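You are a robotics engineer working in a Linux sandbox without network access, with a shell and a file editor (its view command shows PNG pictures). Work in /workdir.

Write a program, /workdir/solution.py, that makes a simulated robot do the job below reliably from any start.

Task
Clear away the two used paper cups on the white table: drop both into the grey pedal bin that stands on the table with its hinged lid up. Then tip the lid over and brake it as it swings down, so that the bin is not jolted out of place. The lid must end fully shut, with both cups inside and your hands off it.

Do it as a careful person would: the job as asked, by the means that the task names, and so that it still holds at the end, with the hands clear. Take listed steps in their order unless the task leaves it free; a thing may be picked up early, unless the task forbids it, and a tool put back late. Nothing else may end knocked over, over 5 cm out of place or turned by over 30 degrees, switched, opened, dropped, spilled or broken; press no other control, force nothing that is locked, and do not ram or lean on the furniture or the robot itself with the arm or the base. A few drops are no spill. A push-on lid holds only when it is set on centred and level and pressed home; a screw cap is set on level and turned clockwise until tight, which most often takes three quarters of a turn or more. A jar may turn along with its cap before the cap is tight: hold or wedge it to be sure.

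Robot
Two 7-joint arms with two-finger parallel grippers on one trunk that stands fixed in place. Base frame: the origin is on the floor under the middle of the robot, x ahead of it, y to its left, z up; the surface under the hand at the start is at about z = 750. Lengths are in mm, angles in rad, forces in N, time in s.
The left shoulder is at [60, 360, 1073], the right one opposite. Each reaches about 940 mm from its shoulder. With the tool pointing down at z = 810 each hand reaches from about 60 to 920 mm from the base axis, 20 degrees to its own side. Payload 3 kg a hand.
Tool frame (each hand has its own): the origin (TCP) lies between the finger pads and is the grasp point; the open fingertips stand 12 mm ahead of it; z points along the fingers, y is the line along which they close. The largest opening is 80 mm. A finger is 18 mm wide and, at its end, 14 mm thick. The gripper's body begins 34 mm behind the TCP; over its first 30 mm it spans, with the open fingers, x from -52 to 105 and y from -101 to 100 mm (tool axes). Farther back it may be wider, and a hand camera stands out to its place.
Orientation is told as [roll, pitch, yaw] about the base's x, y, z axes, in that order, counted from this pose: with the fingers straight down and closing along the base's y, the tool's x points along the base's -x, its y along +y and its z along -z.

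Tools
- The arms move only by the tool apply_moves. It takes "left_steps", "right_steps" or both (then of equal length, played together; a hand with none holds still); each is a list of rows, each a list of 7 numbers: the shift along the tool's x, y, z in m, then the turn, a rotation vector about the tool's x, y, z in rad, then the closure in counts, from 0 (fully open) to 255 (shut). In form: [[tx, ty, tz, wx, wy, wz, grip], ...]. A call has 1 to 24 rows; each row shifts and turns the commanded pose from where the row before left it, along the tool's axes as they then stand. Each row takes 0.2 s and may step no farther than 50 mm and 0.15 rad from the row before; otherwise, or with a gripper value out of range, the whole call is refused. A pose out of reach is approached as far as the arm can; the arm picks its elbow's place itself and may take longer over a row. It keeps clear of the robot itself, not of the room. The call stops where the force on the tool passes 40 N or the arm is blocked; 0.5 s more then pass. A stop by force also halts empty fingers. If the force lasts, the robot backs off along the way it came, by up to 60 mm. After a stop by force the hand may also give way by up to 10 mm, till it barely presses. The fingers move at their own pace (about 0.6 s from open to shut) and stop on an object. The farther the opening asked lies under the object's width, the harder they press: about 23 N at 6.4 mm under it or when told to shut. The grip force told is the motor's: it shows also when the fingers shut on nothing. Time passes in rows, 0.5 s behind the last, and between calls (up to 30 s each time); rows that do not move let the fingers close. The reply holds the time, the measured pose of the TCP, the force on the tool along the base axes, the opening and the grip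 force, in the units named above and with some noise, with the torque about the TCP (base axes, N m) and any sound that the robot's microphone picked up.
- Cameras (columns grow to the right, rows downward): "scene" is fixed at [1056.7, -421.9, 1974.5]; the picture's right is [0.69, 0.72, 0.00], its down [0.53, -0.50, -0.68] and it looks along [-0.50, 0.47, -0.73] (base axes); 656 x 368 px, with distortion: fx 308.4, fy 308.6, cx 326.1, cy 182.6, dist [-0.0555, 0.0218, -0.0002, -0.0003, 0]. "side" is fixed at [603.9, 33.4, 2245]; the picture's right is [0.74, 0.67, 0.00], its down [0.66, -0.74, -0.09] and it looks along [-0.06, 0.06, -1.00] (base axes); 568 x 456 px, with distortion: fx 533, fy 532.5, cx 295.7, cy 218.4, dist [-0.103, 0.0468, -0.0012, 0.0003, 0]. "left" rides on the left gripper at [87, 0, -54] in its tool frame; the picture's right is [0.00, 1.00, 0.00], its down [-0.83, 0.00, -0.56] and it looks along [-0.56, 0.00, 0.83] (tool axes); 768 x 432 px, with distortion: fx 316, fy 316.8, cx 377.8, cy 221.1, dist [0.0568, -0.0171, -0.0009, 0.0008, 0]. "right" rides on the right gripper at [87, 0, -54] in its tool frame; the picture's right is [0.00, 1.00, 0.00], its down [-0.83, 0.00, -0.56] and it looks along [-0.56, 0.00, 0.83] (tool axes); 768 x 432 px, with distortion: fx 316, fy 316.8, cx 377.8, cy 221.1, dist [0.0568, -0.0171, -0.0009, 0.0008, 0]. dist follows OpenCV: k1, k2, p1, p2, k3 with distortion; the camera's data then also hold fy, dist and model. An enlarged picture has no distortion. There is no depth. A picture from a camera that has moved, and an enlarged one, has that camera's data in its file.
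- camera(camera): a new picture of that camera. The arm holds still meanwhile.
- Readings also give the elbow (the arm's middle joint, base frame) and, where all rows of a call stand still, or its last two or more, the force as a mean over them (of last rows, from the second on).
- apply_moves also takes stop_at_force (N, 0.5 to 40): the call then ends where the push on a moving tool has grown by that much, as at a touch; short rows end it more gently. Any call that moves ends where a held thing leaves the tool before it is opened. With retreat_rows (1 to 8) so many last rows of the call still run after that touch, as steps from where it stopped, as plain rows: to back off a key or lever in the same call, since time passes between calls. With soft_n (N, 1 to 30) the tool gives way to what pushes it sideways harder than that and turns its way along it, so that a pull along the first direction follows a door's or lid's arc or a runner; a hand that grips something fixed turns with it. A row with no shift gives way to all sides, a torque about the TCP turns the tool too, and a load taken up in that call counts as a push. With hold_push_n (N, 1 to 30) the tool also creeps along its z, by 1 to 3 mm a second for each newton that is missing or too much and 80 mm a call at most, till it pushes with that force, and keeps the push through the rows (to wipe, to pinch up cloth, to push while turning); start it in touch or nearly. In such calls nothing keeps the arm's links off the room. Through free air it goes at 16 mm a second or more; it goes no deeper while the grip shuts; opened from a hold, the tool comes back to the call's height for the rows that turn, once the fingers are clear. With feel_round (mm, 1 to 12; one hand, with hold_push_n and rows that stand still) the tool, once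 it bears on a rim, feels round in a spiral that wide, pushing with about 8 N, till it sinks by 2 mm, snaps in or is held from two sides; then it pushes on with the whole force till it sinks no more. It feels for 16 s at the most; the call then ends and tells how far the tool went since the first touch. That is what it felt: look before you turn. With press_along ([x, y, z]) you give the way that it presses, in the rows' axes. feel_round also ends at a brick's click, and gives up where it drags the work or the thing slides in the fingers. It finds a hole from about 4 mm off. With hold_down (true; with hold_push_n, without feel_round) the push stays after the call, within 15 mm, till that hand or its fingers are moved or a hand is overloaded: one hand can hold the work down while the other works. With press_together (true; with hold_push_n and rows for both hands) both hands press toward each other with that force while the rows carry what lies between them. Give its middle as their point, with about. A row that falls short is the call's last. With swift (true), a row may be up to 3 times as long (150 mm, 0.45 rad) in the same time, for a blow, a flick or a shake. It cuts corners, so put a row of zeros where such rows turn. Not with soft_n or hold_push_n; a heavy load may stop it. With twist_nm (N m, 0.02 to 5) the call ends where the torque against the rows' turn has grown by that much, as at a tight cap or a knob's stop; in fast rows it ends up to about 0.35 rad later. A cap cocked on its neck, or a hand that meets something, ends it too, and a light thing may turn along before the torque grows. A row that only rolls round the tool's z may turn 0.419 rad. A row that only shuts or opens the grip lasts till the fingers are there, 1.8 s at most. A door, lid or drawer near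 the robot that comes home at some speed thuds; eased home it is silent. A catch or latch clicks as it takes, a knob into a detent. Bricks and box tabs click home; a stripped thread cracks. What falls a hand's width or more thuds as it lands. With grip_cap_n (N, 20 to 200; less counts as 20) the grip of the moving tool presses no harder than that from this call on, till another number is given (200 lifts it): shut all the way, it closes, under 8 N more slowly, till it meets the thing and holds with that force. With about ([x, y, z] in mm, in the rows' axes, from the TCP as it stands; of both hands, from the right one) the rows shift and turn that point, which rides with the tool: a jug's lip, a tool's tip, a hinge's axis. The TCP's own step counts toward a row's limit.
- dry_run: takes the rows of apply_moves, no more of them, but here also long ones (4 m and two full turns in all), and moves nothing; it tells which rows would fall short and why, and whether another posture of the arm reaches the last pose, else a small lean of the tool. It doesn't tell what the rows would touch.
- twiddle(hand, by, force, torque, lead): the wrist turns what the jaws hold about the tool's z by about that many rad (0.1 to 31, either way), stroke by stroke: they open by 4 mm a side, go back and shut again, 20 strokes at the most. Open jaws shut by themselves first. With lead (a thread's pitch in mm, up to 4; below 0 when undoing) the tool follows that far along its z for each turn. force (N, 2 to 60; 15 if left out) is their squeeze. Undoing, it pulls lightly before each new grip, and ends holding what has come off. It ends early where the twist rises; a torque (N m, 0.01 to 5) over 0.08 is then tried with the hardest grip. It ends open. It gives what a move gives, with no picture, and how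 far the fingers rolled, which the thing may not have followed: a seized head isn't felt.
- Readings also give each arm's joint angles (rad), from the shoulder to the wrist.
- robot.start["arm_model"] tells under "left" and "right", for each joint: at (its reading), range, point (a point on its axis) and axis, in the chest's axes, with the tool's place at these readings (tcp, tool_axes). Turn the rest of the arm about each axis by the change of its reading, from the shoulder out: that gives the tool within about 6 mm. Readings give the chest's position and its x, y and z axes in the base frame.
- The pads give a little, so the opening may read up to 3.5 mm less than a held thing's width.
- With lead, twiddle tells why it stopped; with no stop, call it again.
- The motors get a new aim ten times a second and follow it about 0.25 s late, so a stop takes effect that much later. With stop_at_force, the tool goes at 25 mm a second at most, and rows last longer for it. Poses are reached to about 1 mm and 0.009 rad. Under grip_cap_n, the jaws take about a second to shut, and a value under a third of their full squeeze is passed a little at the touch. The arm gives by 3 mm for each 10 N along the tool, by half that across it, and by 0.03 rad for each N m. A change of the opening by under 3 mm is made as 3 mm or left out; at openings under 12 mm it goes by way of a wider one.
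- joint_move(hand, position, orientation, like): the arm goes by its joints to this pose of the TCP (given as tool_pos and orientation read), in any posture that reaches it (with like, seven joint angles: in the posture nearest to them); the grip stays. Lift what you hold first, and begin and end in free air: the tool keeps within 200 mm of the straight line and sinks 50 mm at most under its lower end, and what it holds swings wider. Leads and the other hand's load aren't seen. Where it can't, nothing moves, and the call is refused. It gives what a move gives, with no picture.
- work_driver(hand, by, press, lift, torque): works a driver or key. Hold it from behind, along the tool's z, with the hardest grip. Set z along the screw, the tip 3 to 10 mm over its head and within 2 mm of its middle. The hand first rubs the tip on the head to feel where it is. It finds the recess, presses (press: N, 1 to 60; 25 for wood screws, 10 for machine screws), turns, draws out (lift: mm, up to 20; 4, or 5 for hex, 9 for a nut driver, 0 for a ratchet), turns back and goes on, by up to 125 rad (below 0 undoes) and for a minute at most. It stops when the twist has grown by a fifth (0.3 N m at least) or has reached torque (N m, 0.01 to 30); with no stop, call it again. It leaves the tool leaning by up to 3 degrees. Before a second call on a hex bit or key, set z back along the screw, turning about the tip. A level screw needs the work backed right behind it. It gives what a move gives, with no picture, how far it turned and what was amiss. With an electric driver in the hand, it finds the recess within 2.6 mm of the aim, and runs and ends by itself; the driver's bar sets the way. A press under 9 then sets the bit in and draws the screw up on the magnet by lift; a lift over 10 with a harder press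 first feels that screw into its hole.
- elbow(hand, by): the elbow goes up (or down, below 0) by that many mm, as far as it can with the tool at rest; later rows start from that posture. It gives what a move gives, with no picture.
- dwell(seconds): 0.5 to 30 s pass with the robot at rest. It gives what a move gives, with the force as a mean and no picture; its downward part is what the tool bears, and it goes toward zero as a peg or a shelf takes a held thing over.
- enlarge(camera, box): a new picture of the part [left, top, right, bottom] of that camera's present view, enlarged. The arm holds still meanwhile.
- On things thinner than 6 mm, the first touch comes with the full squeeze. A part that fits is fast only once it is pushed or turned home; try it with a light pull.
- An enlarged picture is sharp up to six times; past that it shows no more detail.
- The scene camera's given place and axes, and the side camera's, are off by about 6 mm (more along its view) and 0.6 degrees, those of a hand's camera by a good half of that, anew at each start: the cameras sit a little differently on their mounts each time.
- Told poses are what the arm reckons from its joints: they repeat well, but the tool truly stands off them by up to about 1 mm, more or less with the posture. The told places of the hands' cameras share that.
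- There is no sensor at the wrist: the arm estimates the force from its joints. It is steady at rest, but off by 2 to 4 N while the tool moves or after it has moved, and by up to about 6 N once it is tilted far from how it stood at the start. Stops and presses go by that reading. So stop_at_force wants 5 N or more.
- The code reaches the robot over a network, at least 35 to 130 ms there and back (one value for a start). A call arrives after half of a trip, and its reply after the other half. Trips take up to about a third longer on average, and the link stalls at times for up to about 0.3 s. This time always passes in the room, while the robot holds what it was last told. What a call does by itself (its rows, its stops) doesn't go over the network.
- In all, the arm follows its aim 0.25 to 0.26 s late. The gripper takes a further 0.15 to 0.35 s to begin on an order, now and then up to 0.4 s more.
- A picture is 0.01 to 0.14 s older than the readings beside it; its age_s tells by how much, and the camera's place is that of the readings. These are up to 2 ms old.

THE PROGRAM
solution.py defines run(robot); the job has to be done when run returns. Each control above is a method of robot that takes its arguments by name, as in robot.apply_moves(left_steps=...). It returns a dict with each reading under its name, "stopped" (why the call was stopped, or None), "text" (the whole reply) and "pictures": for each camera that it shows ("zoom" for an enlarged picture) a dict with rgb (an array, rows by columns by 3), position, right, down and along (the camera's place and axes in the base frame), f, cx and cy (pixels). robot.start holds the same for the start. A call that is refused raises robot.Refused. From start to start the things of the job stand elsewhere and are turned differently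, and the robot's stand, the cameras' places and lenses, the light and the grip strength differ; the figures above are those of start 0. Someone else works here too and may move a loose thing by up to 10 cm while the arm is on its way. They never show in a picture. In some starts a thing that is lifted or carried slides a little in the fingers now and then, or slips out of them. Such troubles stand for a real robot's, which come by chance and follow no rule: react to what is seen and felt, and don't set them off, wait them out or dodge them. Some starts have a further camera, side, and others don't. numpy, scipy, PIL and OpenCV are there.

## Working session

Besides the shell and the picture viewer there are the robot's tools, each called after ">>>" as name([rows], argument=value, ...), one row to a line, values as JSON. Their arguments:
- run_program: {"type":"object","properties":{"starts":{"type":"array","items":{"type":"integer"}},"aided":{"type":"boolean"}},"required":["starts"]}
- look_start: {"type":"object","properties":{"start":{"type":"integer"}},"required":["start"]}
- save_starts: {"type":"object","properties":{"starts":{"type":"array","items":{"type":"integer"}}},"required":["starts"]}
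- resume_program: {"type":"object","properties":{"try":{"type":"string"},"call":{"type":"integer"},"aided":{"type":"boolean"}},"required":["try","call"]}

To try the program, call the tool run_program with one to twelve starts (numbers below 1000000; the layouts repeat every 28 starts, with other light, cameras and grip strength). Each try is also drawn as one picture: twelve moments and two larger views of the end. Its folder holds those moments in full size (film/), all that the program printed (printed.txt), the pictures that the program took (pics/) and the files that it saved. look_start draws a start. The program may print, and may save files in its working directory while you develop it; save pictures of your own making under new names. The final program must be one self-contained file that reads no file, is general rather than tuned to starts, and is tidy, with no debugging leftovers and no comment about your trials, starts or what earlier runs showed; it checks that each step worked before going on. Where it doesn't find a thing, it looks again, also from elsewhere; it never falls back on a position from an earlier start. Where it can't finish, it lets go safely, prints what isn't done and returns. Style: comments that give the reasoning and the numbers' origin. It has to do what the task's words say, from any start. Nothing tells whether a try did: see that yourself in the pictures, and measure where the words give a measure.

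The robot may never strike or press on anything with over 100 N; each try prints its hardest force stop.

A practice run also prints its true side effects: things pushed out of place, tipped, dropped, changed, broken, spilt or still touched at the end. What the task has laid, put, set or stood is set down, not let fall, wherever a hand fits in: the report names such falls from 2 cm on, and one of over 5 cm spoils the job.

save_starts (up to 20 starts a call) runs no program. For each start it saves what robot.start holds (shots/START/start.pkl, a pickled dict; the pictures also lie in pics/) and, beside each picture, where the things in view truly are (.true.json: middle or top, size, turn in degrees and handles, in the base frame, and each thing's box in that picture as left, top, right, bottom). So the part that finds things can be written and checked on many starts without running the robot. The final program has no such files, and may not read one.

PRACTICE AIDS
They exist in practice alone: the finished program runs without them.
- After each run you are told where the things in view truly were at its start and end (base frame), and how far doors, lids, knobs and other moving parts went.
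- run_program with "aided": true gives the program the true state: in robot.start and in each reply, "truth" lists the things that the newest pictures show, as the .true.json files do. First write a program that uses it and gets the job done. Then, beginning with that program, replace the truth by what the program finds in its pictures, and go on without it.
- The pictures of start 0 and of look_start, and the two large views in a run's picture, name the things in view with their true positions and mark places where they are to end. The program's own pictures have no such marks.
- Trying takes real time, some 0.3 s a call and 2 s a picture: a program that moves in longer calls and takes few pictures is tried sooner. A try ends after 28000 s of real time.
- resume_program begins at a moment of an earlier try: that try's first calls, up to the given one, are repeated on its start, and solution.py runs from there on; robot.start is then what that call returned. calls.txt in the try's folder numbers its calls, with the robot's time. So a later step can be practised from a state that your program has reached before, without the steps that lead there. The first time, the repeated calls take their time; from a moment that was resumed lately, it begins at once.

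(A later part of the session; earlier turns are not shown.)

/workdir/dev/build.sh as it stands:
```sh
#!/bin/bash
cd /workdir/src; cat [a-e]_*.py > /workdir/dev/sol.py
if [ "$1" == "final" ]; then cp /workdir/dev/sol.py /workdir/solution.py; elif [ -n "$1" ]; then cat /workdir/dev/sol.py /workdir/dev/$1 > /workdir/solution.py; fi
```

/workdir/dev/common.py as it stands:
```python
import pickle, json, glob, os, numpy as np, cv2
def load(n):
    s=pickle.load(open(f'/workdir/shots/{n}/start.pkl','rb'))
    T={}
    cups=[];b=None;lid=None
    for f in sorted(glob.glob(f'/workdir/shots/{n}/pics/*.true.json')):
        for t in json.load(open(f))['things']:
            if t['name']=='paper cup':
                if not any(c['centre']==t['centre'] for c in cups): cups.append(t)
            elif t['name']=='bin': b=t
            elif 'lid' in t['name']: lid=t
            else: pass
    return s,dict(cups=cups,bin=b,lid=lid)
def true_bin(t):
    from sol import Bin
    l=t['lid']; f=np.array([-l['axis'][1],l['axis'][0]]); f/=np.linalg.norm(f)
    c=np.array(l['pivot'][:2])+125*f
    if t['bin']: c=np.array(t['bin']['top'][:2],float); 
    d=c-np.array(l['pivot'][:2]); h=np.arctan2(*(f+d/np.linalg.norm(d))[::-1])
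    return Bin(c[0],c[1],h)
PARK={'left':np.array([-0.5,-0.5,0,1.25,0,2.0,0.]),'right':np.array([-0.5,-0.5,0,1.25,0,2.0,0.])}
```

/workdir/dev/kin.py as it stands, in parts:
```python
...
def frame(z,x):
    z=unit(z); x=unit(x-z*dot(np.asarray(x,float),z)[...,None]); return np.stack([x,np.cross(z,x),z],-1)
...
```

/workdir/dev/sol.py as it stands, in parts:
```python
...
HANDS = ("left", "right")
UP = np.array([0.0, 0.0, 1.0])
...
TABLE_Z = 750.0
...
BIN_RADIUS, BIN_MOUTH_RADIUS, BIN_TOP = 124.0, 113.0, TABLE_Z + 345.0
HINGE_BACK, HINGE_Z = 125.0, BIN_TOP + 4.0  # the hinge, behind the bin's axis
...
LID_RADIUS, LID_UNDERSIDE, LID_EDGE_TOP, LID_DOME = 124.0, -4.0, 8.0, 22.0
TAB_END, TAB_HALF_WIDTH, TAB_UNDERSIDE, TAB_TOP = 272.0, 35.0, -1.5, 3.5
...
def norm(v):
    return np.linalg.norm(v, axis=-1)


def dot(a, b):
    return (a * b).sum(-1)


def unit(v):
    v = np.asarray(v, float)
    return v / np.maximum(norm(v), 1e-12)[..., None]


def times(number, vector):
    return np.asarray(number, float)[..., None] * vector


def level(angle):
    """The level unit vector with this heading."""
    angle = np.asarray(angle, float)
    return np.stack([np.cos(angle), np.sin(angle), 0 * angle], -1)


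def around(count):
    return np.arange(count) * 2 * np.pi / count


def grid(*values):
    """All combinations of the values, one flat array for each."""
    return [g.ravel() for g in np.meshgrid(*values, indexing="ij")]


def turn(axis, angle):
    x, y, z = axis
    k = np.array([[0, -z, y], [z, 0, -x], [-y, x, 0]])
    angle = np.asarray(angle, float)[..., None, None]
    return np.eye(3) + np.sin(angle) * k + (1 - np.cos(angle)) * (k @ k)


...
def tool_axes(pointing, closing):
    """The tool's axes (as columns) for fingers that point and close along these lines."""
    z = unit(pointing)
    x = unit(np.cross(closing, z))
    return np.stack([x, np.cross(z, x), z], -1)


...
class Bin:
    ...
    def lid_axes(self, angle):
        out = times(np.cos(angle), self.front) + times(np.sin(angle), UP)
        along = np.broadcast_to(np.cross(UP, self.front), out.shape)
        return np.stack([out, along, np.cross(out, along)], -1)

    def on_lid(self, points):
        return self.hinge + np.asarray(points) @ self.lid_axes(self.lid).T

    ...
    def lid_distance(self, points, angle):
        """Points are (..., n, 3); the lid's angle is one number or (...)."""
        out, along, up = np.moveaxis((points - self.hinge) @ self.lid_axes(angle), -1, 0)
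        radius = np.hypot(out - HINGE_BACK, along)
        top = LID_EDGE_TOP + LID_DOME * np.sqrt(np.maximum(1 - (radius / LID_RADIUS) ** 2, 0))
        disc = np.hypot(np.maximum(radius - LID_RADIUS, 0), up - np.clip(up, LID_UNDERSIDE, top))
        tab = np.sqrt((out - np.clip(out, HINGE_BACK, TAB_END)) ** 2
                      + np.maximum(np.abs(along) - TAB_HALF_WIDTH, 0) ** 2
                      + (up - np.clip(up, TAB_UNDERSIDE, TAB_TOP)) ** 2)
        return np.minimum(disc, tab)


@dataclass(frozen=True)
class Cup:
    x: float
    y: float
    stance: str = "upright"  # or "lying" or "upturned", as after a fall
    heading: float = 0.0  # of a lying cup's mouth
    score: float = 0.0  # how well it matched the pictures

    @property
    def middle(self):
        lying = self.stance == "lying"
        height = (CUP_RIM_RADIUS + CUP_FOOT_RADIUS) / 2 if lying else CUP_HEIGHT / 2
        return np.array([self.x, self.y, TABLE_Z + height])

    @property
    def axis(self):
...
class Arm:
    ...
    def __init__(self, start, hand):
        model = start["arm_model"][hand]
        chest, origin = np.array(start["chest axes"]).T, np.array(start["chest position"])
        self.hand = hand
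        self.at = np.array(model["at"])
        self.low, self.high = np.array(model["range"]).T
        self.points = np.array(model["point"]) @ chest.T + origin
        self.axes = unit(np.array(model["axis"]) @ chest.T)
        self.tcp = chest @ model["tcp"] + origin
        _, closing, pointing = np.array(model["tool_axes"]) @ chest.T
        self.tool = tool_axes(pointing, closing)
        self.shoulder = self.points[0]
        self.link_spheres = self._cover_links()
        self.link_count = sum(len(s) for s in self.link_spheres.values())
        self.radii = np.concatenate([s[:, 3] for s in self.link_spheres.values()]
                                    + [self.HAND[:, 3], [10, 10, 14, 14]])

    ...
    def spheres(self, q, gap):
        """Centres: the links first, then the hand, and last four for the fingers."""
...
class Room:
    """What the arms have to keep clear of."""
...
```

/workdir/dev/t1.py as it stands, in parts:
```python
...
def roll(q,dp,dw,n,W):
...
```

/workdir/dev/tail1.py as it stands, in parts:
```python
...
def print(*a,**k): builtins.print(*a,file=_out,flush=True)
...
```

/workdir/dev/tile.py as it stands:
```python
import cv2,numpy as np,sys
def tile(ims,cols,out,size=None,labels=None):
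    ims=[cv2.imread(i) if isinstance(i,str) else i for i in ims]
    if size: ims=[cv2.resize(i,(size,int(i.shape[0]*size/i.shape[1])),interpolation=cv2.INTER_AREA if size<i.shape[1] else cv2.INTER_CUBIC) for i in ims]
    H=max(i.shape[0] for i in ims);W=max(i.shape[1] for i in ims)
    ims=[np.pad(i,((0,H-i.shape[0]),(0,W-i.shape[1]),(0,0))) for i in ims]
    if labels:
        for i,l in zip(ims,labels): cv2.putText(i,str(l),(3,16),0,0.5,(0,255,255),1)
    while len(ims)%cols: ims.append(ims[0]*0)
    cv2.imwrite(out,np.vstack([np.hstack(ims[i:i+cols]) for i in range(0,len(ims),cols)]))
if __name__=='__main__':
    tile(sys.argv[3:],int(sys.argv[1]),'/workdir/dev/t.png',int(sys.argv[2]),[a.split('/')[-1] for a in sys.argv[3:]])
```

```bash
cd /workdir; cat > src/c_see.py <<'E'
# ---------------------------------------------------------------------------- pictures

class View:
    """A picture with its camera, and with the robot's own parts that stood in its way."""

    def __init__(self, camera, picture, blockers):
        self.camera = camera
        self.eye = np.array(picture["position"], float)
        self.axes = np.array([picture[name] for name in ("right", "down", "along")], float)
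        self.focal = np.array([picture["f"], picture.get("fy", picture["f"])])
        self.centre = np.array([picture["cx"], picture["cy"]])
        self.lens = np.array(picture.get("dist", np.zeros(5)), float)
        rgb = np.asarray(picture["rgb"], np.float32)
        self.size = np.array(rgb.shape[1::-1])
        # In logarithms, the light's strength and colour are mere offsets. The constant keeps
        # the grain in the blacks from growing.
        white = np.percentile(rgb.mean(2), 90)
        self.colour = np.log(rgb / white + 0.06)
        self.grey = self.colour.mean(2)

        # How far each fourth pixel sees before it meets one of the blocking spheres.
        rows, columns = np.mgrid[:self.size[1] + 4:4, :self.size[0] + 4:4]
        rays = self.rays(np.stack([columns, rows], -1)).astype(np.float32)
        self.depth = np.full(rows.shape, np.inf, np.float32)
        for *centre, radius in blockers:
            to = centre - self.eye
            along = rays @ to
            met = (along > 0) & (to @ to - along ** 2 < radius ** 2)
            self.depth[met] = np.minimum(self.depth[met], norm(to))

    def rays(self, pixels):
        matrix = np.array([[self.focal[0], 0, self.centre[0]], [0, self.focal[1], self.centre[1]],
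                           [0, 0, 1]])
        flat = cv2.undistortPoints(pixels.reshape(-1, 1, 2).astype(float), matrix, self.lens)
        return unit(flat.reshape(pixels.shape) @ self.axes[:2] + self.axes[2])

    def project(self, points):
        """Pixels; far outside the picture for what lies beside or behind the camera."""
        local = (points - self.eye) @ self.axes.T
        x, y = np.moveaxis(local[..., :2] / np.maximum(local[..., 2:], 1e-3), -1, 0).clip(-9, 9)
        k1, k2, p1, p2, _ = self.lens
        square = np.minimum(x * x + y * y, 2.5)  # the lens's formula holds no farther out
        gain = 1 + k1 * square + k2 * square ** 2
        return self.centre + self.focal * np.stack(
            [x * gain + 2 * p1 * x * y + p2 * (square + 2 * x * x),
             y * gain + 2 * p2 * x * y + p1 * (square + 2 * y * y)], -1)

    def sees(self, points, bin_=None, margin=12.0):
        """Whether the points are in the picture, and hidden by neither robot nor bin."""
        pixels = self.project(points)
        inside = ((pixels >= 1) & (pixels <= self.size - 2)).all(-1)
        column, row = np.moveaxis((pixels.clip(0, self.size - 1) / 4 + 0.5).astype(int), -1, 0)
        seen = inside & (norm(points - self.eye) < self.depth[row, column])
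        return seen if bin_ is None else seen & ~bin_.hides(points, self.eye, margin)

    def pixel_size(self, points):
        """The mm that a pixel covers there."""
        return np.maximum((points - self.eye) @ self.axes[2], 1) / self.focal[0]


def sample(image, pixels):
    if image.ndim == 3:
        return np.stack([sample(plane, pixels) for plane in np.moveaxis(image, -1, 0)], -1)
    return ndimage.map_coordinates(image, np.moveaxis(pixels[..., ::-1], -1, 0), order=1,
                                   mode="nearest")


def plane(step, z):
    """A level grid over all that the arms could reach, and half a metre more."""
    x, y = np.meshgrid(np.arange(100, 1550, step), np.arange(-1450, 1450, step), indexing="ij")
    return np.stack([x, y, np.full(x.shape, z)], -1)


# ---------------------------------------------------------------------------- seeing the bin

def ring(radius, z, count=48):
    return radius * level(around(count)) + z * UP


def box(*sides):
    return np.stack(grid(*sides), -1).astype(float)


# The bin's convex parts as clouds of points. The body and the pedal are given from the bin's
# foot with x toward the pedal, the others in the lid's frame.
BODY = np.vstack([ring(120, 15), ring(120, 335)])
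BASE = np.vstack([ring(BIN_RADIUS, 0), ring(BIN_RADIUS, 14)])
COLLAR = np.vstack([ring(BIN_RADIUS, 333), ring(BIN_RADIUS, 345)])
PEDAL = box((128, 172), (-38, 38), (34, 42))
DISC = np.vstack([ring(LID_RADIUS, LID_UNDERSIDE)] + [
    ring(LID_RADIUS * np.cos(a), LID_EDGE_TOP + LID_DOME * np.sin(a))
    for a in (0, 0.5, 0.9, 1.25)]) + [HINGE_BACK, 0, 0]
TAB = box((240, TAB_END), (-TAB_HALF_WIDTH, TAB_HALF_WIDTH), (TAB_UNDERSIDE, TAB_TOP))


def outline(cloud, eye):
    """Points about 14 mm apart round a convex cloud's outline, and the way out of it."""
    middle = cloud.mean(0)
    local = (cloud - eye) @ tool_axes(middle - eye, [0.1, 0.2, 0.3])
    flat = local[:, :2] / np.maximum(local[:, 2:], 1)
    corners = cloud[cv2.convexHull(flat.astype(np.float32), returnPoints=False)[:, 0]]
    sides = np.roll(corners, -1, 0) - corners
    ends = np.cumsum(norm(sides))
    way = np.arange(7, ends[-1], 14)
    i = np.searchsorted(ends, way)
    points = corners[i] + times(1 - (ends[i] - way) / norm(sides[i]), sides[i])
    outward = unit(np.cross(sides[i], points - eye))
    return points, times(np.sign(dot(outward, points - middle)), outward)


def bin_edges(bin_, view):
    """The edges that the view should show: points, ways out, and the numbers of their parts."""
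    stand = turn(UP, bin_.heading)
    mouth = bin_.foot + ring(BIN_MOUTH_RADIUS, BIN_TOP - TABLE_Z)
    clouds = [mouth] + [bin_.foot + c @ stand.T for c in (BODY, BASE, COLLAR, PEDAL)] + [
        bin_.on_lid(c) for c in (DISC, TAB)]
    outlines = [outline(cloud, view.eye) for cloud in clouds]
    points, outward = (np.vstack(column) for column in zip(*outlines))
    part = np.repeat(np.arange(len(clouds)), [len(o[0]) for o in outlines])
    seen = view.sees(points) & ~bin_.hides(points + 6 * outward, view.eye, -5.0)
    seen |= view.sees(points) & (part == 0) & ~bin_.lid_hides(points, view.eye, 5.0)
    # Of the body only the two sides count: its ends lie under base and collar.
    height = points[:, 2] - TABLE_Z
    seen &= (part != 1) | ((height > 25) & (height < 325))
    return points[seen], outward[seen], part[seen]
E
python3 - <<'E'
import re
p='/workdir/src/a_base.py'; s=open(p).read()
s=s.replace('''        return np.minimum(disc, tab)

''','''        return np.minimum(disc, tab)

    def lid_hides(self, points, eye, margin):
        """Whether the lid, taken as an ellipsoid, lies between the points and the eye."""
        size = np.array([LID_RADIUS, LID_RADIUS, 20.0]) + margin
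        a, b = (((p - self.hinge) @ self.lid_axes(self.lid) - [HINGE_BACK, 0, 8]) / size
                for p in (points, eye))
        return norm(a + times(np.clip(dot(a, a - b) / dot(a - b, a - b), 0, 1), b - a)) < 1

    def hides(self, points, eye, margin):
        """Whether the body or the lid does."""
        a, ray = (points - self.foot)[..., :2], (eye - points)[..., :2]
        low = (BIN_TOP + margin - points[..., 2]) / np.maximum(eye[2] - points[..., 2], 1)
        nearest = a + times(np.clip(-dot(a, ray) / dot(ray, ray), 0, low.clip(0, 1)), ray)
        return ((norm(nearest) < BIN_RADIUS + margin) & (low > 0)) | self.lid_hides(
            points, eye, margin)

''')
open(p,'w').write(s)
E
cat >> dev/common.py <<'E'

def blockers(room,readings,camera):
    from sol import HANDS
    out=[room.FRAME]
    for h in HANDS:
        a=room.arms[h]; q=np.array(readings[h+'_joint angles']); g=readings[h+'_finger_gap']
        S=np.c_[a.spheres(q,g),a.radii]
        if h==camera:
            from scipy.spatial.transform import Rotation
            R=Rotation.from_euler('xyz',readings[h+'_orientation']).as_matrix()@np.diag([-1.,1,-1]); p=np.array(readings[h+'_tool_pos'])
            F=np.array([[0,s*(g/2+o),z,r] for s in(-1,1) for o,z,r in((6,4,16),(9,-8,17),(14,-20,18),(20,-32,19))]); F[:,:3]=F[:,:3]@R.T+p
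            S=np.vstack([S[:a.link_count-2],F])
        out.append(S)
    return np.vstack(out)
def views_of(n,park=False):
    from sol import Room,View
    if n<40: s,t=load(n); sets=[(s,s['pictures'])]
    else:
        L=pickle.load(open(glob.glob(f'/workdir/runs/*_start{n}/log.pkl')[0],'rb')); s=L['start']; t=load(n%28)[1]
        sets=[(s,s['pictures']),(L['readings'],{k:r['pictures'][k] for k,r in L['shots'].items()})]
    room=Room(s); V=[]
    for rd,P in sets:
        for k,p in P.items():
            v=View(k,p,blockers(room,rd,k)); v.rgb=p['rgb']; V.append(v)
    return room,V,t
SURVEYS=[56,57,58,59,60,61,62,63,64,65,66,67,68,71,72,73,77,82]
E
dev/build.sh; cd dev; cat > t7.py <<'E'
from common import *
from sol import *
from tile import tile
ims=[]
for n in (56,66):
    room,V,t=views_of(n); b=true_bin(t)
    for v in V[4:]:
        im=cv2.resize(v.rgb[...,::-1].copy(),None,fx=2,fy=2,interpolation=cv2.INTER_CUBIC)
        m=cv2.resize(np.isfinite(v.depth).astype(np.uint8),None,fx=8,fy=8,interpolation=0)[3:3+im.shape[0],3:3+im.shape[1]]>0
        im[m,0]=np.minimum(im[m,0].astype(int)+70,255)
        P,O,K=bin_edges(b,v)
        for u,k in zip(v.project(P),K): cv2.circle(im,tuple(np.round(u*2+.5).astype(int)),2,[(0,0,255),(0,255,0),(255,255,0),(0,255,255),(255,0,255),(0,128,255),(255,255,255)][k],-1)
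        ims.append(im)
tile(ims,2,'t.png',900)
E
python3 t7.py
```

```text
(no output)
```

View /workdir/dev/t.png

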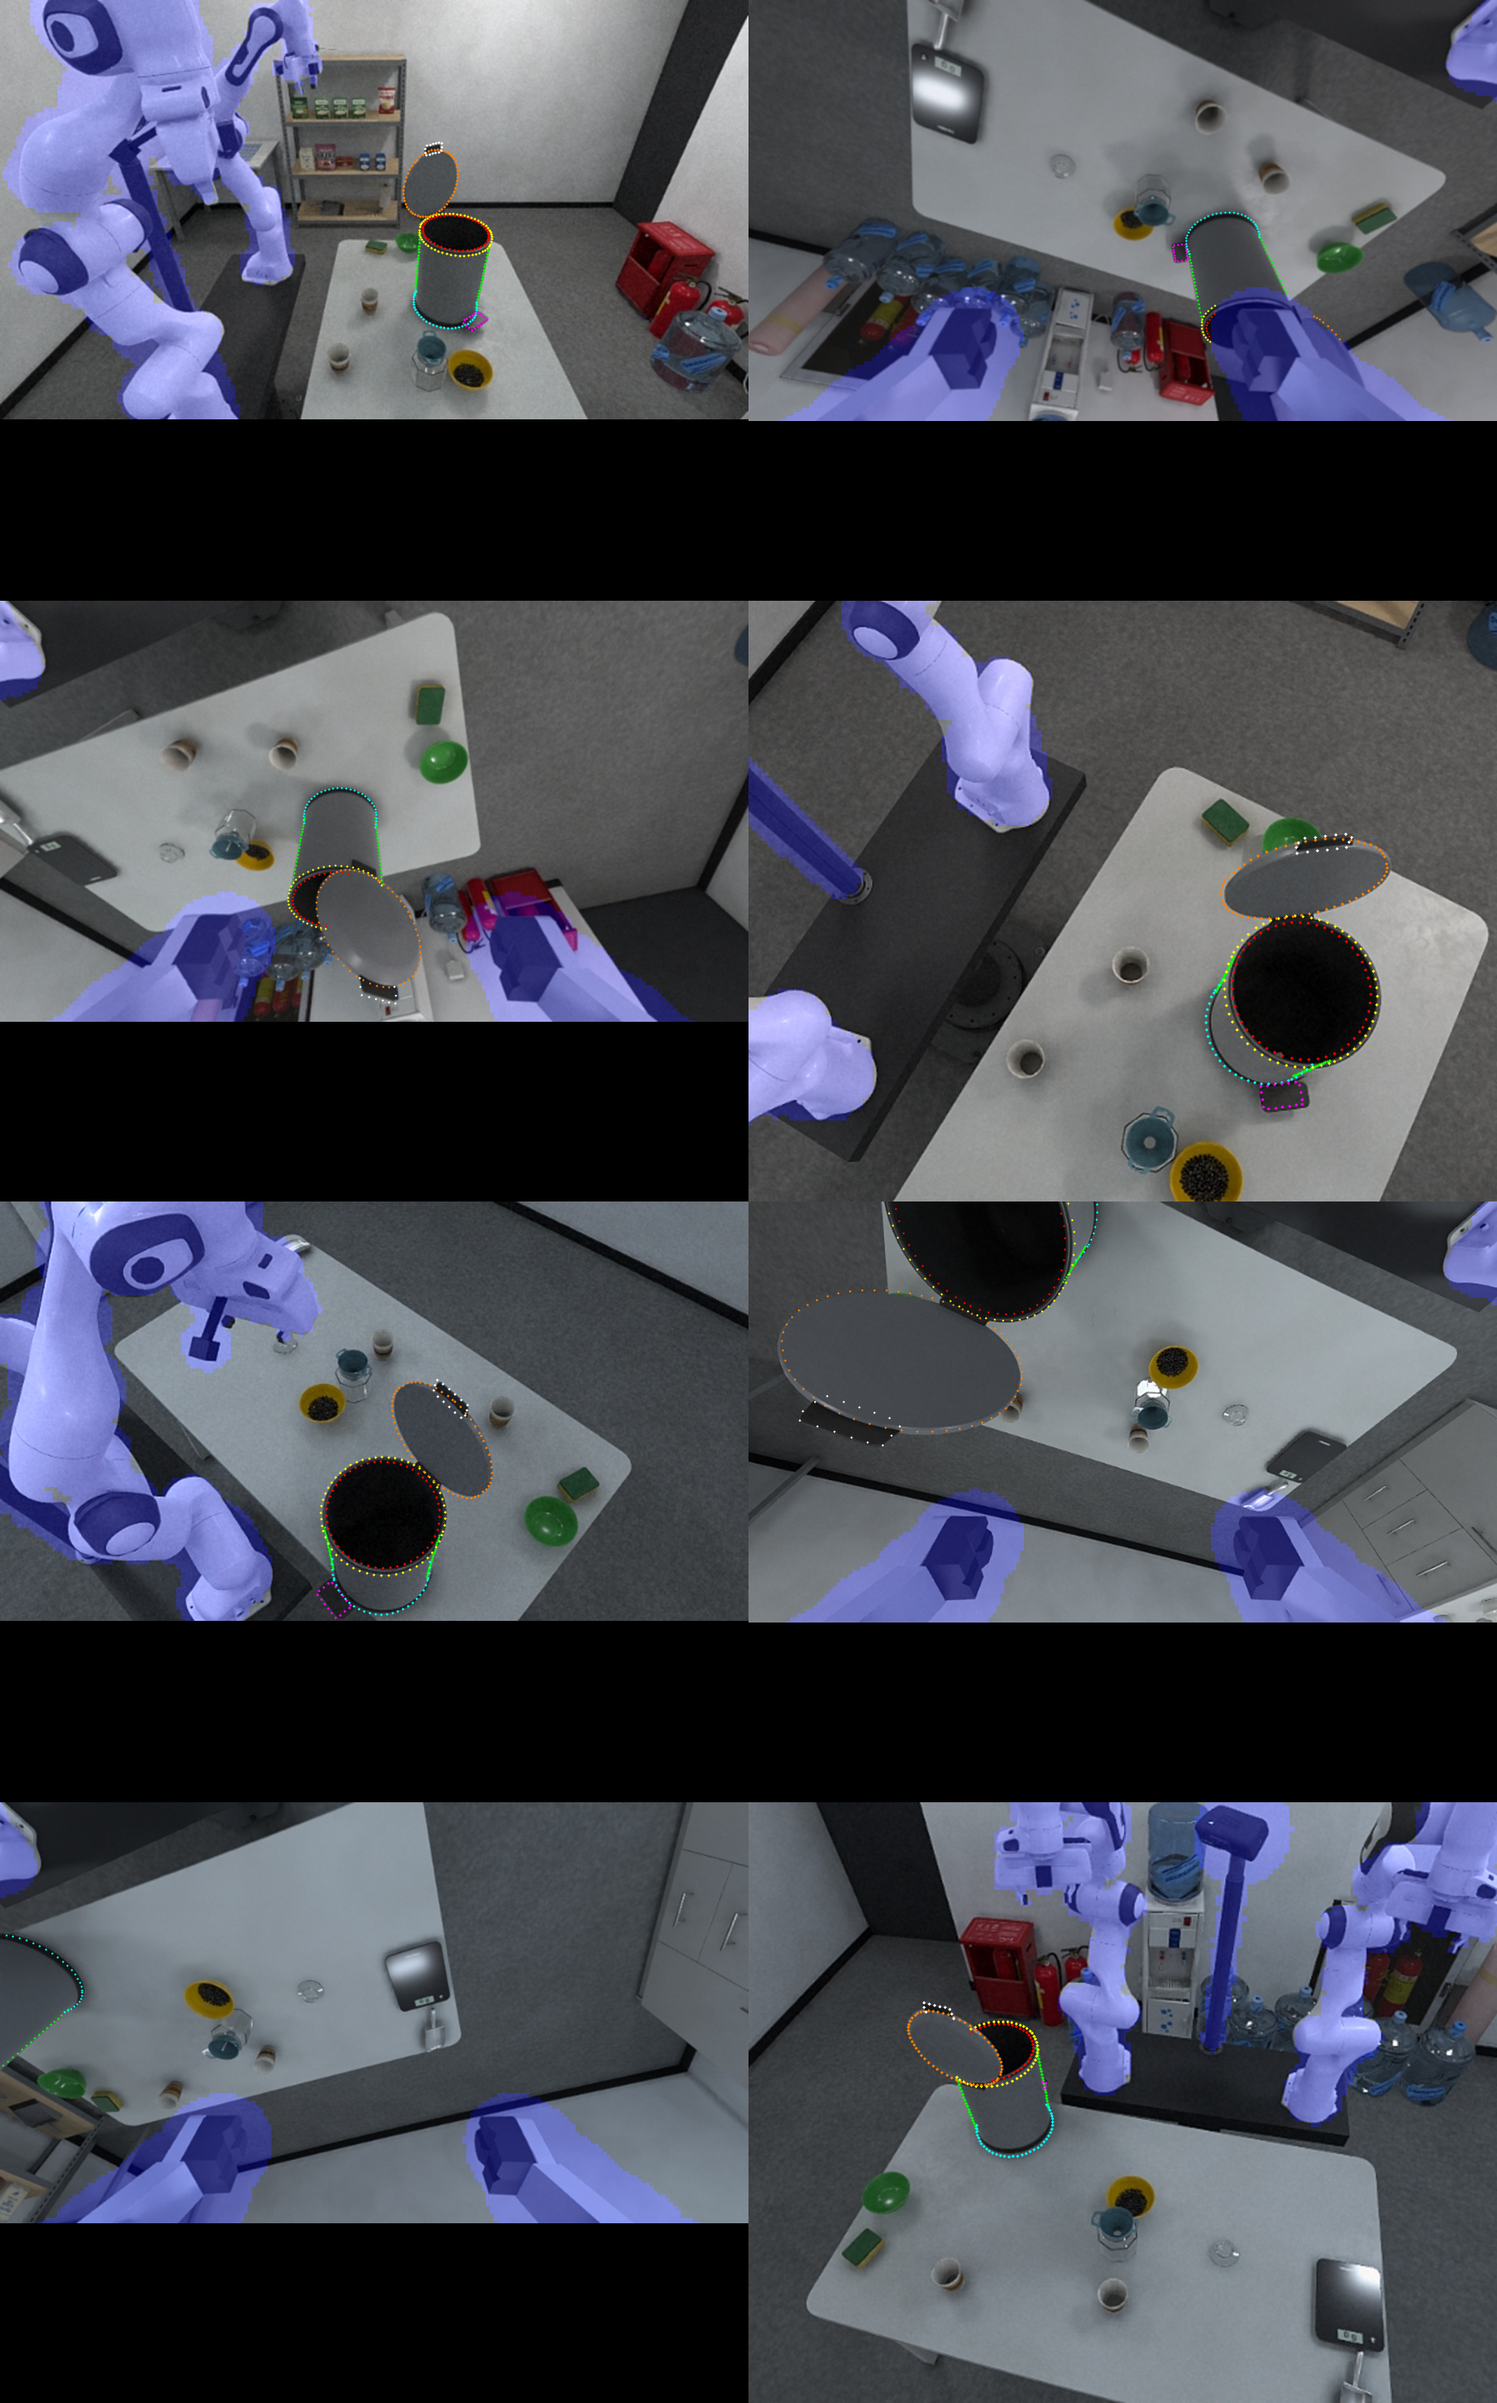

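```bash
cd /workdir; python3 - <<'E'
p='/workdir/src/c_see.py'; s=open(p).read()
s=s.replace('''        self.eye = np.array(picture["position"], float)
        self.axes = np.array([picture[name] for name in ("right", "down", "along")], float)
''','''        self.told = (np.array(picture["position"], float),
                     np.array([picture[name] for name in ("right", "down", "along")], float))
        self.eye, self.axes = self.told
''')
s=s.replace('''    def rays(self, pixels):''','''    def remount(self, error):
        """Allows for the camera's shift and turn on its mount, given in its own axes."""
        eye, axes = self.told
        self.eye = eye + error[:3] @ axes
        self.axes = Rotation.from_rotvec(error[3:]).as_matrix().T @ axes

    def rays(self, pixels):''')
i=s.index('def bin_edges')
s=s[:i]+'''def bin_edges(bin_, view, parts):
    """The edges that the view should show: points, ways out, and the names of their parts."""
    outlines = []
    for part in parts:
        cloud = BIN_PARTS[part]
        outlines.append(outline(bin_.on_lid(cloud) if part in LID_PARTS
                                else bin_.foot + cloud @ turn(UP, bin_.heading).T, view.eye))
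    points, outward = (np.vstack(column) for column in zip(*outlines))
    part = np.repeat(parts, [len(o[0]) for o in outlines])
    seen = view.sees(points) & np.where(part == "mouth", ~bin_.lid_hides(points, view.eye, 5.0),
                                        ~bin_.hides(points + 4 * outward, view.eye, -4.0))
    # Where one part's outline runs into another part, there is no edge.
    height = points[:, 2] - TABLE_Z
    seen &= (part != "body") | ((height > 25) & (height < 325))
    seen &= (part != "tab") | (norm(points - bin_.on_lid([HINGE_BACK, 0, 0])) > LID_RADIUS + 6)
    return points[seen], outward[seen], part[seen]


def find_edges(view, points, outward, part, reach):
    """How far out from each point (mm) the picture has an edge, and how clear it is (0 to 1)."""
    pixel = view.pixel_size(points)
    step = np.maximum(0.5 * pixel, reach / 14)
    offsets = step[:, None] * np.arange(-18, 19)
    along = times(1.5 * pixel, unit(np.cross(outward, points - view.eye)))
    line = points[:, None] + offsets[..., None] * outward[:, None]
    profile = sum(sample(view.grey, view.project(line + s * along[:, None])) for s in (-1, 0, 1))
    rise = ndimage.gaussian_filter1d(profile, 1.2, axis=1, order=1) * 2
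    # The grey parts may be lighter or darker than what is behind them; the black ones are darker.
    rise = np.where(np.isin(part, ("body", "disc"))[:, None], np.abs(rise), rise)
    left, middle, right = rise[:, :-2], rise[:, 1:-1], rise[:, 2:]
    offsets = offsets[:, 1:-1] + step[:, None] * (right - left) / np.maximum(
        4 * middle - 2 * (left + right), 1e-6)
    clear = np.tanh(middle / 0.35) * ((middle > left) & (middle >= right) & (middle > 0.04))
    nearness = np.exp(-0.5 * (offsets / np.maximum(reach, pixel)[:, None]) ** 2)
    best = np.arange(len(points)), np.argmax(clear * nearness, 1)
    return np.where(clear[best] > 0, offsets[best], 0), (clear * nearness)[best]


def fit_bin(bin_, views, mounts, parts, reaches):
    """Moves the bin, and the cameras on their mounts, until the edges agree.

    Returns the bin, the cameras' errors, and how well the edges were found (0 to 1).
    """
    cameras = sorted({view.camera for view in views})
    # The errors to expect: 6 mm and 0.6 degrees in all, a good half of that at the hands.
    spread = np.concatenate([[100, 100, 1]] + [
        np.array([4, 4, 7, 0.007, 0.007, 0.007]) * (0.55 if camera in HANDS else 1)
        for camera in cameras])
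    errors = np.array([mounts.get(camera, np.zeros(6)) for camera in cameras])
    for reach in reaches:
        rows, gaps, weights, clears = [], [], [], []
        for view in views:
            k = cameras.index(view.camera)
            view.remount(errors[k])
            points, outward, part = bin_edges(bin_, view, parts)
            gap, clear = find_edges(view, points, outward, part, reach)
            row = np.zeros((len(points), len(spread)))
            row[:, :2] = outward[:, :2]
            row[:, 2] = np.cross(points - bin_.foot, outward)[:, 2]
            row[:, 3 + 6 * k:9 + 6 * k] = -np.c_[
                outward @ view.axes.T, np.cross(points - view.eye, outward) @ view.axes.T]
            rows.append(row)
            gaps.append(gap)
            clears.append(clear)
            # Neighbouring points err alike, so each counts as if it were off by 1.5 px and 2 mm.
            weights.append(clear / ((1.5 * view.pixel_size(points)) ** 2 + 4))
        rows, gaps, weights, clears = map(np.concatenate, (rows, gaps, weights, clears))
        prior = np.concatenate([np.zeros(3), -errors.ravel()]) / spread ** 2
        change = np.zeros(len(spread))
        for _ in range(4):
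            trust = weights / (1 + (2 * (gaps - rows @ change) / reach) ** 2) ** 2
            change = np.linalg.solve(rows.T * trust @ rows + np.diag(spread ** -2.0),
                                     rows.T @ (trust * gaps) + prior)
        bin_ = replace(bin_, x=bin_.x + change[0], y=bin_.y + change[1],
                       heading=bin_.heading + change[2])
        errors = errors + change[3:].reshape(-1, 6)
    return bin_, {**mounts, **dict(zip(cameras, errors))}, clears.sum() / max(len(clears), 60)


def edge_score(bin_, views, parts, reach):
    """The sum of the edges' clearness, less what chance gives in a cluttered room."""
    return sum((find_edges(view, *bin_edges(bin_, view, parts), reach)[1] - 0.25).sum()
               for view in views)


def find_bin(views, mounts):
    """Searches the whole room for the open bin. Returns what fit_bin does."""
    # The mouth is black (a tenth of white at most), and only at the bin's height do the views
    # agree on where that black disc is.
    points = plane(12.0, BIN_TOP)
    radius = 12.0 * np.hypot(*np.ogrid[-14:15, -14:15])
    disc, border = radius < BIN_MOUTH_RADIUS - 5, (radius > BIN_RADIUS + 10) & (radius < 170)
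    kernel = disc / disc.sum() - border / border.sum()
    votes = 0
    for view in views:
        black = np.clip((np.log(0.3) - sample(view.grey, view.project(points))) / 0.4, 0, 1)
        votes = votes + cv2.filter2D(black * view.sees(points), -1, kernel).clip(0)
    x, y, _ = points[np.unravel_index(np.argmax(votes), votes.shape)]
    # Without its lid, which is yet to be found, the bin is alike all round.
    bin_, mounts, _ = fit_bin(Bin(x, y, 0.0, -np.pi / 2), views, mounts, ROUND_PARTS, (20, 12, 8))
    bin_ = max((Bin(bin_.x, bin_.y, heading) for heading in around(72)),
               key=lambda b: edge_score(b, views, ("pedal", *LID_PARTS), 8.0))
    return fit_bin(bin_, views, mounts, tuple(BIN_PARTS), (10, 7, 5, 4, 4))
'''
i=s.index("# The bin's convex parts"); j=s.index('def outline')
s=s[:i]+'''# The bin's convex parts as clouds of points: the lid's in its own frame, the others from the
# bin's foot with x toward the pedal.
BIN_PARTS = {
    "mouth": ring(BIN_MOUTH_RADIUS, 345),
    "collar": np.vstack([ring(BIN_RADIUS, 335), ring(BIN_RADIUS, 345)]),
    "body": np.vstack([ring(120, 15), ring(120, 335)]),
    "base": np.vstack([ring(BIN_RADIUS, 0), ring(BIN_RADIUS, 14)]),
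    "pedal": box((128, 172), (-38, 38), (34, 42)),
    "disc": np.vstack([ring(LID_RADIUS, LID_UNDERSIDE)] + [
        ring(LID_RADIUS * np.cos(a), LID_EDGE_TOP + LID_DOME * np.sin(a))
        for a in (0, 0.5, 0.9, 1.25)]) + [HINGE_BACK, 0, 0],
    "tab": box((240, TAB_END), (-TAB_HALF_WIDTH, TAB_HALF_WIDTH), (TAB_UNDERSIDE, TAB_TOP))}
ROUND_PARTS, LID_PARTS = ("mouth", "collar", "body", "base"), ("disc", "tab")


'''+s[j:]
open(p,'w').write(s)
E
sed -i 's/((6,4,16),(9,-8,17),(14,-20,18),(20,-32,19))/((6,4,14),(8,-8,14),(13,-20,15),(20,-32,17))/' dev/common.py
dev/build.sh; cd dev; cat > t8.py <<'E'
from common import *
from sol import *
import sys,time
res=[]
def err(b,T):
    d=b.foot-T.foot; return np.array([d@T.front,d@np.cross(UP,T.front),np.degrees((b.heading-T.heading+np.pi)%(2*np.pi)-np.pi)])
for n in list(range(40))+SURVEYS:
    room,V,t=views_of(n); T=true_bin(t); t0=time.time(); out=[]
    for W in ([v for v in V[:4]],[v for v in V[:4] if v.camera!='side']):
        for v in W: v.remount(np.zeros(6))
        b,m,q=find_bin(W,{}); out+=[*err(b,T),q]
    if n>=40:
        W=[v for v in V if v.camera!='side']
        b,m,q=fit_bin(b,W,m,tuple(BIN_PARTS),(10,7,5,4,4)); out+=[*err(b,T),q]
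    print(n,np.round(out,1).tolist(),round(time.time()-t0,1)); res.append(out[:8])
print(np.median(res,0).round(2),np.std(res,0).round(2))
E
python3 t8.py
```

```text
0 [-2.3, -7.5, -0.5, 0.8, -1.8, -7.5, -0.7, 0.7] 1.4
1 [1.2, -1.7, 0.4, 0.7, 1.8, -1.5, 0.4, 0.7] 1.5
2 [0.2, -1.1, 0.0, 0.7, 0.7, -2.0, 0.1, 0.7] 1.5
3 [-0.1, 0.6, 0.8, 0.7, 0.0, 0.9, 0.9, 0.7] 1.6
4 [-1.2, 1.3, -0.0, 0.7, -1.5, 1.4, -0.1, 0.7] 1.6
5 [-6.0, -2.6, -0.3, 0.7, -5.6, -2.5, -0.4, 0.7] 1.5
6 [-6.1, 1.5, 0.2, 0.7, -7.5, 1.7, 0.4, 0.7] 1.6
7 [-6.1, -3.6, 0.0, 0.7, -6.4, -3.3, -0.1, 0.7] 1.4
8 [-1.7, 2.6, 0.2, 0.7, -1.9, 2.4, -0.4, 0.7] 1.4
9 [1.1, 1.8, -0.1, 0.7, 2.0, 2.2, -0.3, 0.7] 1.5
10 [0.1, -0.0, 0.6, 0.7, 0.2, 0.2, 0.8, 0.7] 1.4
11 [1.7, -2.5, 0.2, 0.7, 3.3, -4.3, -0.4, 0.7] 1.7
12 [-2.7, 1.1, -0.2, 0.7, -3.6, 1.3, 0.2, 0.7] 1.5
13 [1.6, -1.7, -0.8, 0.7, 4.3, -1.2, 1.1, 0.7] 1.5
14 [6.8, -2.4, 0.5, 0.6, 7.4, -2.8, 0.3, 0.6] 1.4
15 [-2.2, -1.0, -0.4, 0.7, -2.4, -0.4, -0.4, 0.7] 1.4
16 [0.4, 1.5, -0.3, 0.7, 0.3, 1.7, -0.1, 0.7] 1.4
17 [0.9, -0.4, -1.6, 0.7, 1.2, -1.2, -1.5, 0.7] 1.3
18 [-3.7, -3.7, -0.4, 0.7, -3.2, -4.0, -0.4, 0.7] 1.4
19 [-3.7, 1.6, -0.5, 0.7, -4.2, 1.6, -0.7, 0.7] 1.4
20 [-0.7, 0.5, 0.3, 0.7, 1.0, -0.5, 0.3, 0.7] 1.3
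21 [-1.4, -4.7, -0.7, 0.7, -0.3, -6.8, -1.0, 0.7] 1.3
22 [0.1, -0.5, 0.1, 0.7, 1.0, -0.6, 0.2, 0.7] 1.4
23 [-5.0, -0.9, -0.0, 0.7, -5.1, -1.0, -0.7, 0.7] 1.4
24 [-4.5, -3.2, 0.2, 0.7, -4.3, -2.8, 0.3, 0.7] 1.4
25 [1.2, 0.9, -0.1, 0.7, 1.2, 0.4, 0.0, 0.7] 1.4
26 [-3.3, -1.0, -0.8, 0.7, -3.9, -1.5, -1.0, 0.7] 1.4
27 [0.4, 2.5, -0.4, 0.7, 0.9, 2.5, -0.5, 0.7] 1.4
28 [-0.5, -3.9, -0.2, 0.7, -0.2, -4.0, -0.4, 0.7] 1.4
29 [1.6, -1.4, 0.3, 0.7, 3.2, -2.2, 0.2, 0.7] 1.6
30 [-5.6, 2.4, -0.3, 0.7, -6.1, 2.9, -1.0, 0.7] 1.6
31 [3.9, 2.0, 0.7, 0.7, 4.6, 2.5, 0.7, 0.7] 1.5
32 [1.7, -1.4, -0.4, 0.7, 2.7, -1.6, -0.3, 0.7] 1.4
33 [-3.8, 1.2, 0.4, 0.7, -4.4, 1.1, 0.3, 0.7] 1.3
34 [-2.0, -3.7, -0.4, 0.7, -3.0, -3.8, -0.2, 0.7] 1.4
35 [-0.4, 0.1, 0.2, 0.7, 1.1, 0.3, -0.3, 0.7] 1.4
36 [4.4, 1.6, -0.6, 0.7, 7.4, 2.9, -0.9, 0.7] 1.5
37 [-3.7, -3.5, 0.1, 0.7, -3.3, -3.2, 0.2, 0.7] 1.4
38 [-0.2, 4.8, 0.1, 0.7, 0.8, 3.1, -1.4, 0.7] 1.4
39 [0.2, -1.1, 0.7, 0.7, 0.6, -0.6, 0.9, 0.7] 1.3
56 [-1.2, -1.0, -0.0, 0.7, -0.9, -2.2, -0.2, 0.7, -2.4, -0.5, 0.4, 0.7] 1.3
57 [1.7, 2.4, 0.2, 0.7, 2.0, 2.9, 0.2, 0.7, 1.2, 2.7, 0.1, 0.7] 1.4
58 [-5.1, 2.1, -0.1, 0.7, -4.6, 1.6, -0.0, 0.7, -5.3, -0.8, -0.3, 0.7] 1.6
59 [4.0, 0.0, 0.7, 0.8, 5.6, -0.8, 0.8, 0.8, 2.9, 1.3, 0.6, 0.7] 1.7
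60 [-1.2, 3.4, 0.1, 0.7, -1.0, 4.4, 0.2, 0.7, -1.7, 3.0, 0.4, 0.7] 1.6
61 [4.2, 1.3, -0.0, 0.7, 5.7, 0.4, -2.0, 0.7, 2.2, 0.7, -0.3, 0.7] 1.6
62 [-2.5, -0.7, -0.8, 0.7, -2.6, -1.8, -0.9, 0.7, -2.4, -1.0, -0.7, 0.7] 1.7
63 [-0.5, -2.9, -0.9, 0.7, -1.2, -2.3, -0.9, 0.7, -1.1, -1.2, -1.0, 0.7] 1.5
64 [0.4, 3.8, -0.3, 0.7, 2.2, 4.4, -0.3, 0.7, 0.5, 0.9, -0.4, 0.7] 1.6
65 [-4.6, -1.0, -0.1, 0.7, -4.6, -0.9, -0.7, 0.7, -3.2, -0.1, -0.7, 0.7] 1.6
66 [-2.2, 1.7, 0.2, 0.7, -2.2, 1.7, 0.2, 0.8, -0.6, -0.4, -0.1, 0.8] 1.6
67 [-2.3, 2.3, 0.5, 0.7, -2.2, 3.0, 0.4, 0.7, -3.2, 3.8, 0.1, 0.7] 1.8
68 [-4.8, -1.7, 0.6, 0.7, -4.7, -0.0, 1.1, 0.7, -4.3, -0.1, 1.2, 0.7] 1.6
71 [-4.1, -4.9, -0.3, 0.7, -4.4, -5.1, -0.4, 0.7, -3.9, -5.6, -0.2, 0.7] 1.6
72 [-0.1, -1.3, -0.3, 0.7, 0.9, -1.6, -0.3, 0.7, -1.2, -1.8, -0.3, 0.7] 1.6
73 [1.7, -2.0, -1.2, 0.7, 1.7, -2.1, -1.5, 0.7, 1.9, -1.9, -0.0, 0.7] 1.3
77 [2.2, -2.5, -0.3, 0.7, 4.5, -2.9, -0.6, 0.7, 2.5, -3.6, -0.5, 0.7] 1.5
82 [-3.4, -2.3, -0.1, 0.7, -3.8, -2.2, -0.0, 0.7, -3.4, -0.7, 0.2, 0.7] 1.7
[-0.64 -0.8  -0.05  0.72 -0.25 -0.68 -0.23  0.71] [2.89 2.42 0.48 0.03 3.5  2.62 0.66 0.03]
```

```bash
cd /workdir/dev; cat > t9.py <<'E'
from common import *
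from sol import *
import sol
names=['mouthR','mouthZ','collarR','collarTop','collarLow','bodyR','baseR','pedalFar','pedalNear','pedalY','pedalZ','discR','discOut','discUnder','discTop','tabEnd','tabY','tabUp']
N=len(names); A=np.zeros((N,N)); B=np.zeros(N); ERR={}
for n in list(range(40))+SURVEYS:
    room,V,t=views_of(n); T=true_bin(t)
    b,m,q=fit_bin(T,V,{},tuple(BIN_PARTS),(14,10,7,5,4,4))
    cams=sorted(m); spread=np.concatenate([[.4,.4,.005]]+[np.array([4,4,7,.007,.007,.007])*(.55 if c in HANDS else 1) for c in cams])
    J=[];G=[];W=[]
    for v in V:
        v.remount(m[v.camera]); k=cams.index(v.camera)
        P,O,K=bin_edges(b,v,tuple(BIN_PARTS)); g,c=find_edges(v,P,O,K,5.)
        row=np.zeros((len(P),N+len(spread))); r=row[:,N:]
        r[:,:2]=O[:,:2]; r[:,2]=np.cross(P-b.foot,O)[:,2]; r[:,3+6*k:9+6*k]=-np.c_[O@v.axes.T,np.cross(P-v.eye,O)@v.axes.T]
        S=turn(UP,b.heading); p=(P-b.foot)@S; o=O@S; rad=dot(o,unit(p*[1,1,0]))
        L=b.lid_axes(b.lid); pl=(P-b.hinge)@L-[HINGE_BACK,0,0]; ol=O@L; radl=dot(ol,unit(pl*[1,1,0]))
        cols=[(K=='mouth')*rad,(K=='mouth')*o[:,2],(K=='collar')*rad,(K=='collar')*(p[:,2]>340)*o[:,2],(K=='collar')*(p[:,2]<=340)*o[:,2],(K=='body')*rad,(K=='base')*rad,
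          (K=='pedal')*(p[:,0]>150)*o[:,0],(K=='pedal')*(p[:,0]<=150)*o[:,0],(K=='pedal')*np.sign(p[:,1])*o[:,1],(K=='pedal')*o[:,2],
          (K=='disc')*radl,(K=='disc')*ol[:,0],(K=='disc')*(pl[:,2]<2)*ol[:,2],(K=='disc')*(pl[:,2]>=2)*ol[:,2],(K=='tab')*ol[:,0],(K=='tab')*np.sign(pl[:,1])*ol[:,1],(K=='tab')*ol[:,2]]
        row[:,:N]=np.array(cols).T; J.append(row);G.append(g);W.append(c/((1.5*v.pixel_size(P))**2+4)/(1+(g/4)**2))
    J,G,W=map(np.concatenate,(J,G,W))
    cur=np.concatenate([[b.x-T.x,b.y-T.y,b.heading-T.heading]]+[m[c] for c in cams])
    H=J.T*W@J; r=J.T@(W*G); H[N:,N:]+=np.diag(spread**-2.); r[N:]-=cur/spread**2
    X=np.linalg.solve(H[N:,N:],np.c_[H[N:,:N],r[N:]]); A+=H[:N,:N]-H[:N,N:]@X[:,:N]; B+=r[:N]-H[:N,N:]@X[:,N]
    new=cur+X[:,N]
    for k,c in enumerate(cams): ERR.setdefault(c,[]).append(new[3+6*k:9+6*k])
d=np.linalg.solve(A,B); sd=np.sqrt(np.diag(np.linalg.inv(A)))
for a,x,s in zip(names,d,sd): print(a,round(x,1),round(s,2),end=' | ')
print()
for c,e in ERR.items(): print(c,(np.mean(e,0)*[1,1,1,1000,1000,1000]).round(1),(np.std(e,0)*[1,1,1,1000,1000,1000]).round(1))
E
python3 t9.py
```

```text
mouthR 2.6 0.07 | mouthZ -2.1 0.23 | collarR 0.2 0.09 | collarTop -3.4 0.3 | collarLow 0.2 0.27 | bodyR 0.9 0.07 | baseR 1.2 0.12 | pedalFar 1.9 0.19 | pedalNear -2.3 0.28 | pedalY 4.3 0.35 | pedalZ -3.0 0.49 | discR -0.1 0.1 | discOut -2.7 0.24 | discUnder 2.1 0.13 | discTop 2.7 0.15 | tabEnd -5.2 0.39 | tabY -0.0 0.23 | tabUp 2.4 0.22 | 
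left [0.  0.9 0.4 0.2 1.9 1.2] [1.8 1.7 3.2 2.3 3.6 2.2]
right [ 0.5  0.6  2.  -0.1  0.1 -0.7] [1.5 1.4 3.3 2.8 2.8 2.7]
scene [ 0.4 -0.3  0.  -2.1  1.3  0.5] [1.6 1.6 4.2 4.1 5.6 4.3]
side [ 0.5 -0.3  5.6 -1.6  0.6  0.5] [1.9 1.9 4.4 3.2 3.3 2.8]
```

```bash
cd /workdir/dev; python3 - <<'E'
from common import *
s,t=load(0); print(t['lid']); print(t['bin']); print(t['cups'][0])
L=pickle.load(open('/workdir/runs/004_start0/log.pkl','rb'))
for i,e in enumerate(L):
    rep=e[1] if isinstance(e,(tuple,list)) else e
    print(i,[(k,np.round(p['position']).tolist(),round(p['f'])) for k,p in rep['pictures'].items()],end='; ')
E
cd ..; python3 dev/tile.py 3 620 runs/004_start0/pics/0{09,14,17,19,21,25}_zoom.png
```

```text
{'name': 'pedal bin lid', 'centre': [708.0, 270.0, 1224.0], 'handles': [[709.0, 267.0, 1360.0]], 'moves': 'turns', 'axis': [-0.83, -0.56, 0.0], 'pivot': [720.0, 251.0, 1099.0], 'now': 94.0, 'shut_open': [0.0, 94.0], 'box': [348, 191, 480, 231]}
{'name': 'bin', 'top': [790.0, 147.0, 774.0], 'size': [176.0, 176.0], 'yaw': 34.0}
{'name': 'paper cup', 'centre': [394.0, -148.0, 793.0], 'size': [74.0, 72.0, 85.0], 'yaw': -152.0, 'tilt': 0, 'foot_top_z': [750.0, 835.0], 'box': [223, 78, 265, 116]}
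0 [('scene', [1057.0, -422.0, 1974.0], 308)]; 1 [('zoom', [1057.0, -422.0, 1974.0], 842)]; 2 [('side', [604.0, 33.0, 2245.0], 533)]; 3 [('zoom', [604.0, 33.0, 2245.0], 640)]; 4 [('left', [214.0, 151.0, 1574.0], 316)]; 5 [('left', [441.0, 77.0, 1398.0], 316)]; 6 [('zoom', [440.0, 77.0, 1398.0], 996)]; 7 [('left', [441.0, 77.0, 1398.0], 316)]; 8 [('zoom', [440.0, 77.0, 1398.0], 1052)]; 9 [('left', [440.0, 77.0, 1398.0], 316)]; 10 [('zoom', [440.0, 77.0, 1398.0], 481)]; 11 [('left', [440.0, 77.0, 1229.0], 316)]; 12 [('zoom', [440.0, 77.0, 1229.0], 1042)]; 13 [('left', [440.0, 77.0, 1229.0], 316)]; 14 [('zoom', [440.0, 77.0, 1229.0], 818)]; 15 [('left', [440.0, 77.0, 1229.0], 316)]; 16 [('zoom', [440.0, 77.0, 1229.0], 429)]; 17 [('left', [361.0, 249.0, 1428.0], 316)]; 18 [('zoom', [361.0, 249.0, 1428.0], 1085)]; 19 [('left', [361.0, 249.0, 1428.0], 316)]; 20 [('zoom', [361.0, 249.0, 1428.0], 1162)]; 21 [('left', [361.0, 249.0, 1428.0], 316)]; 22 [('zoom', [361.0, 249.0, 1428.0], 533)]; 
```

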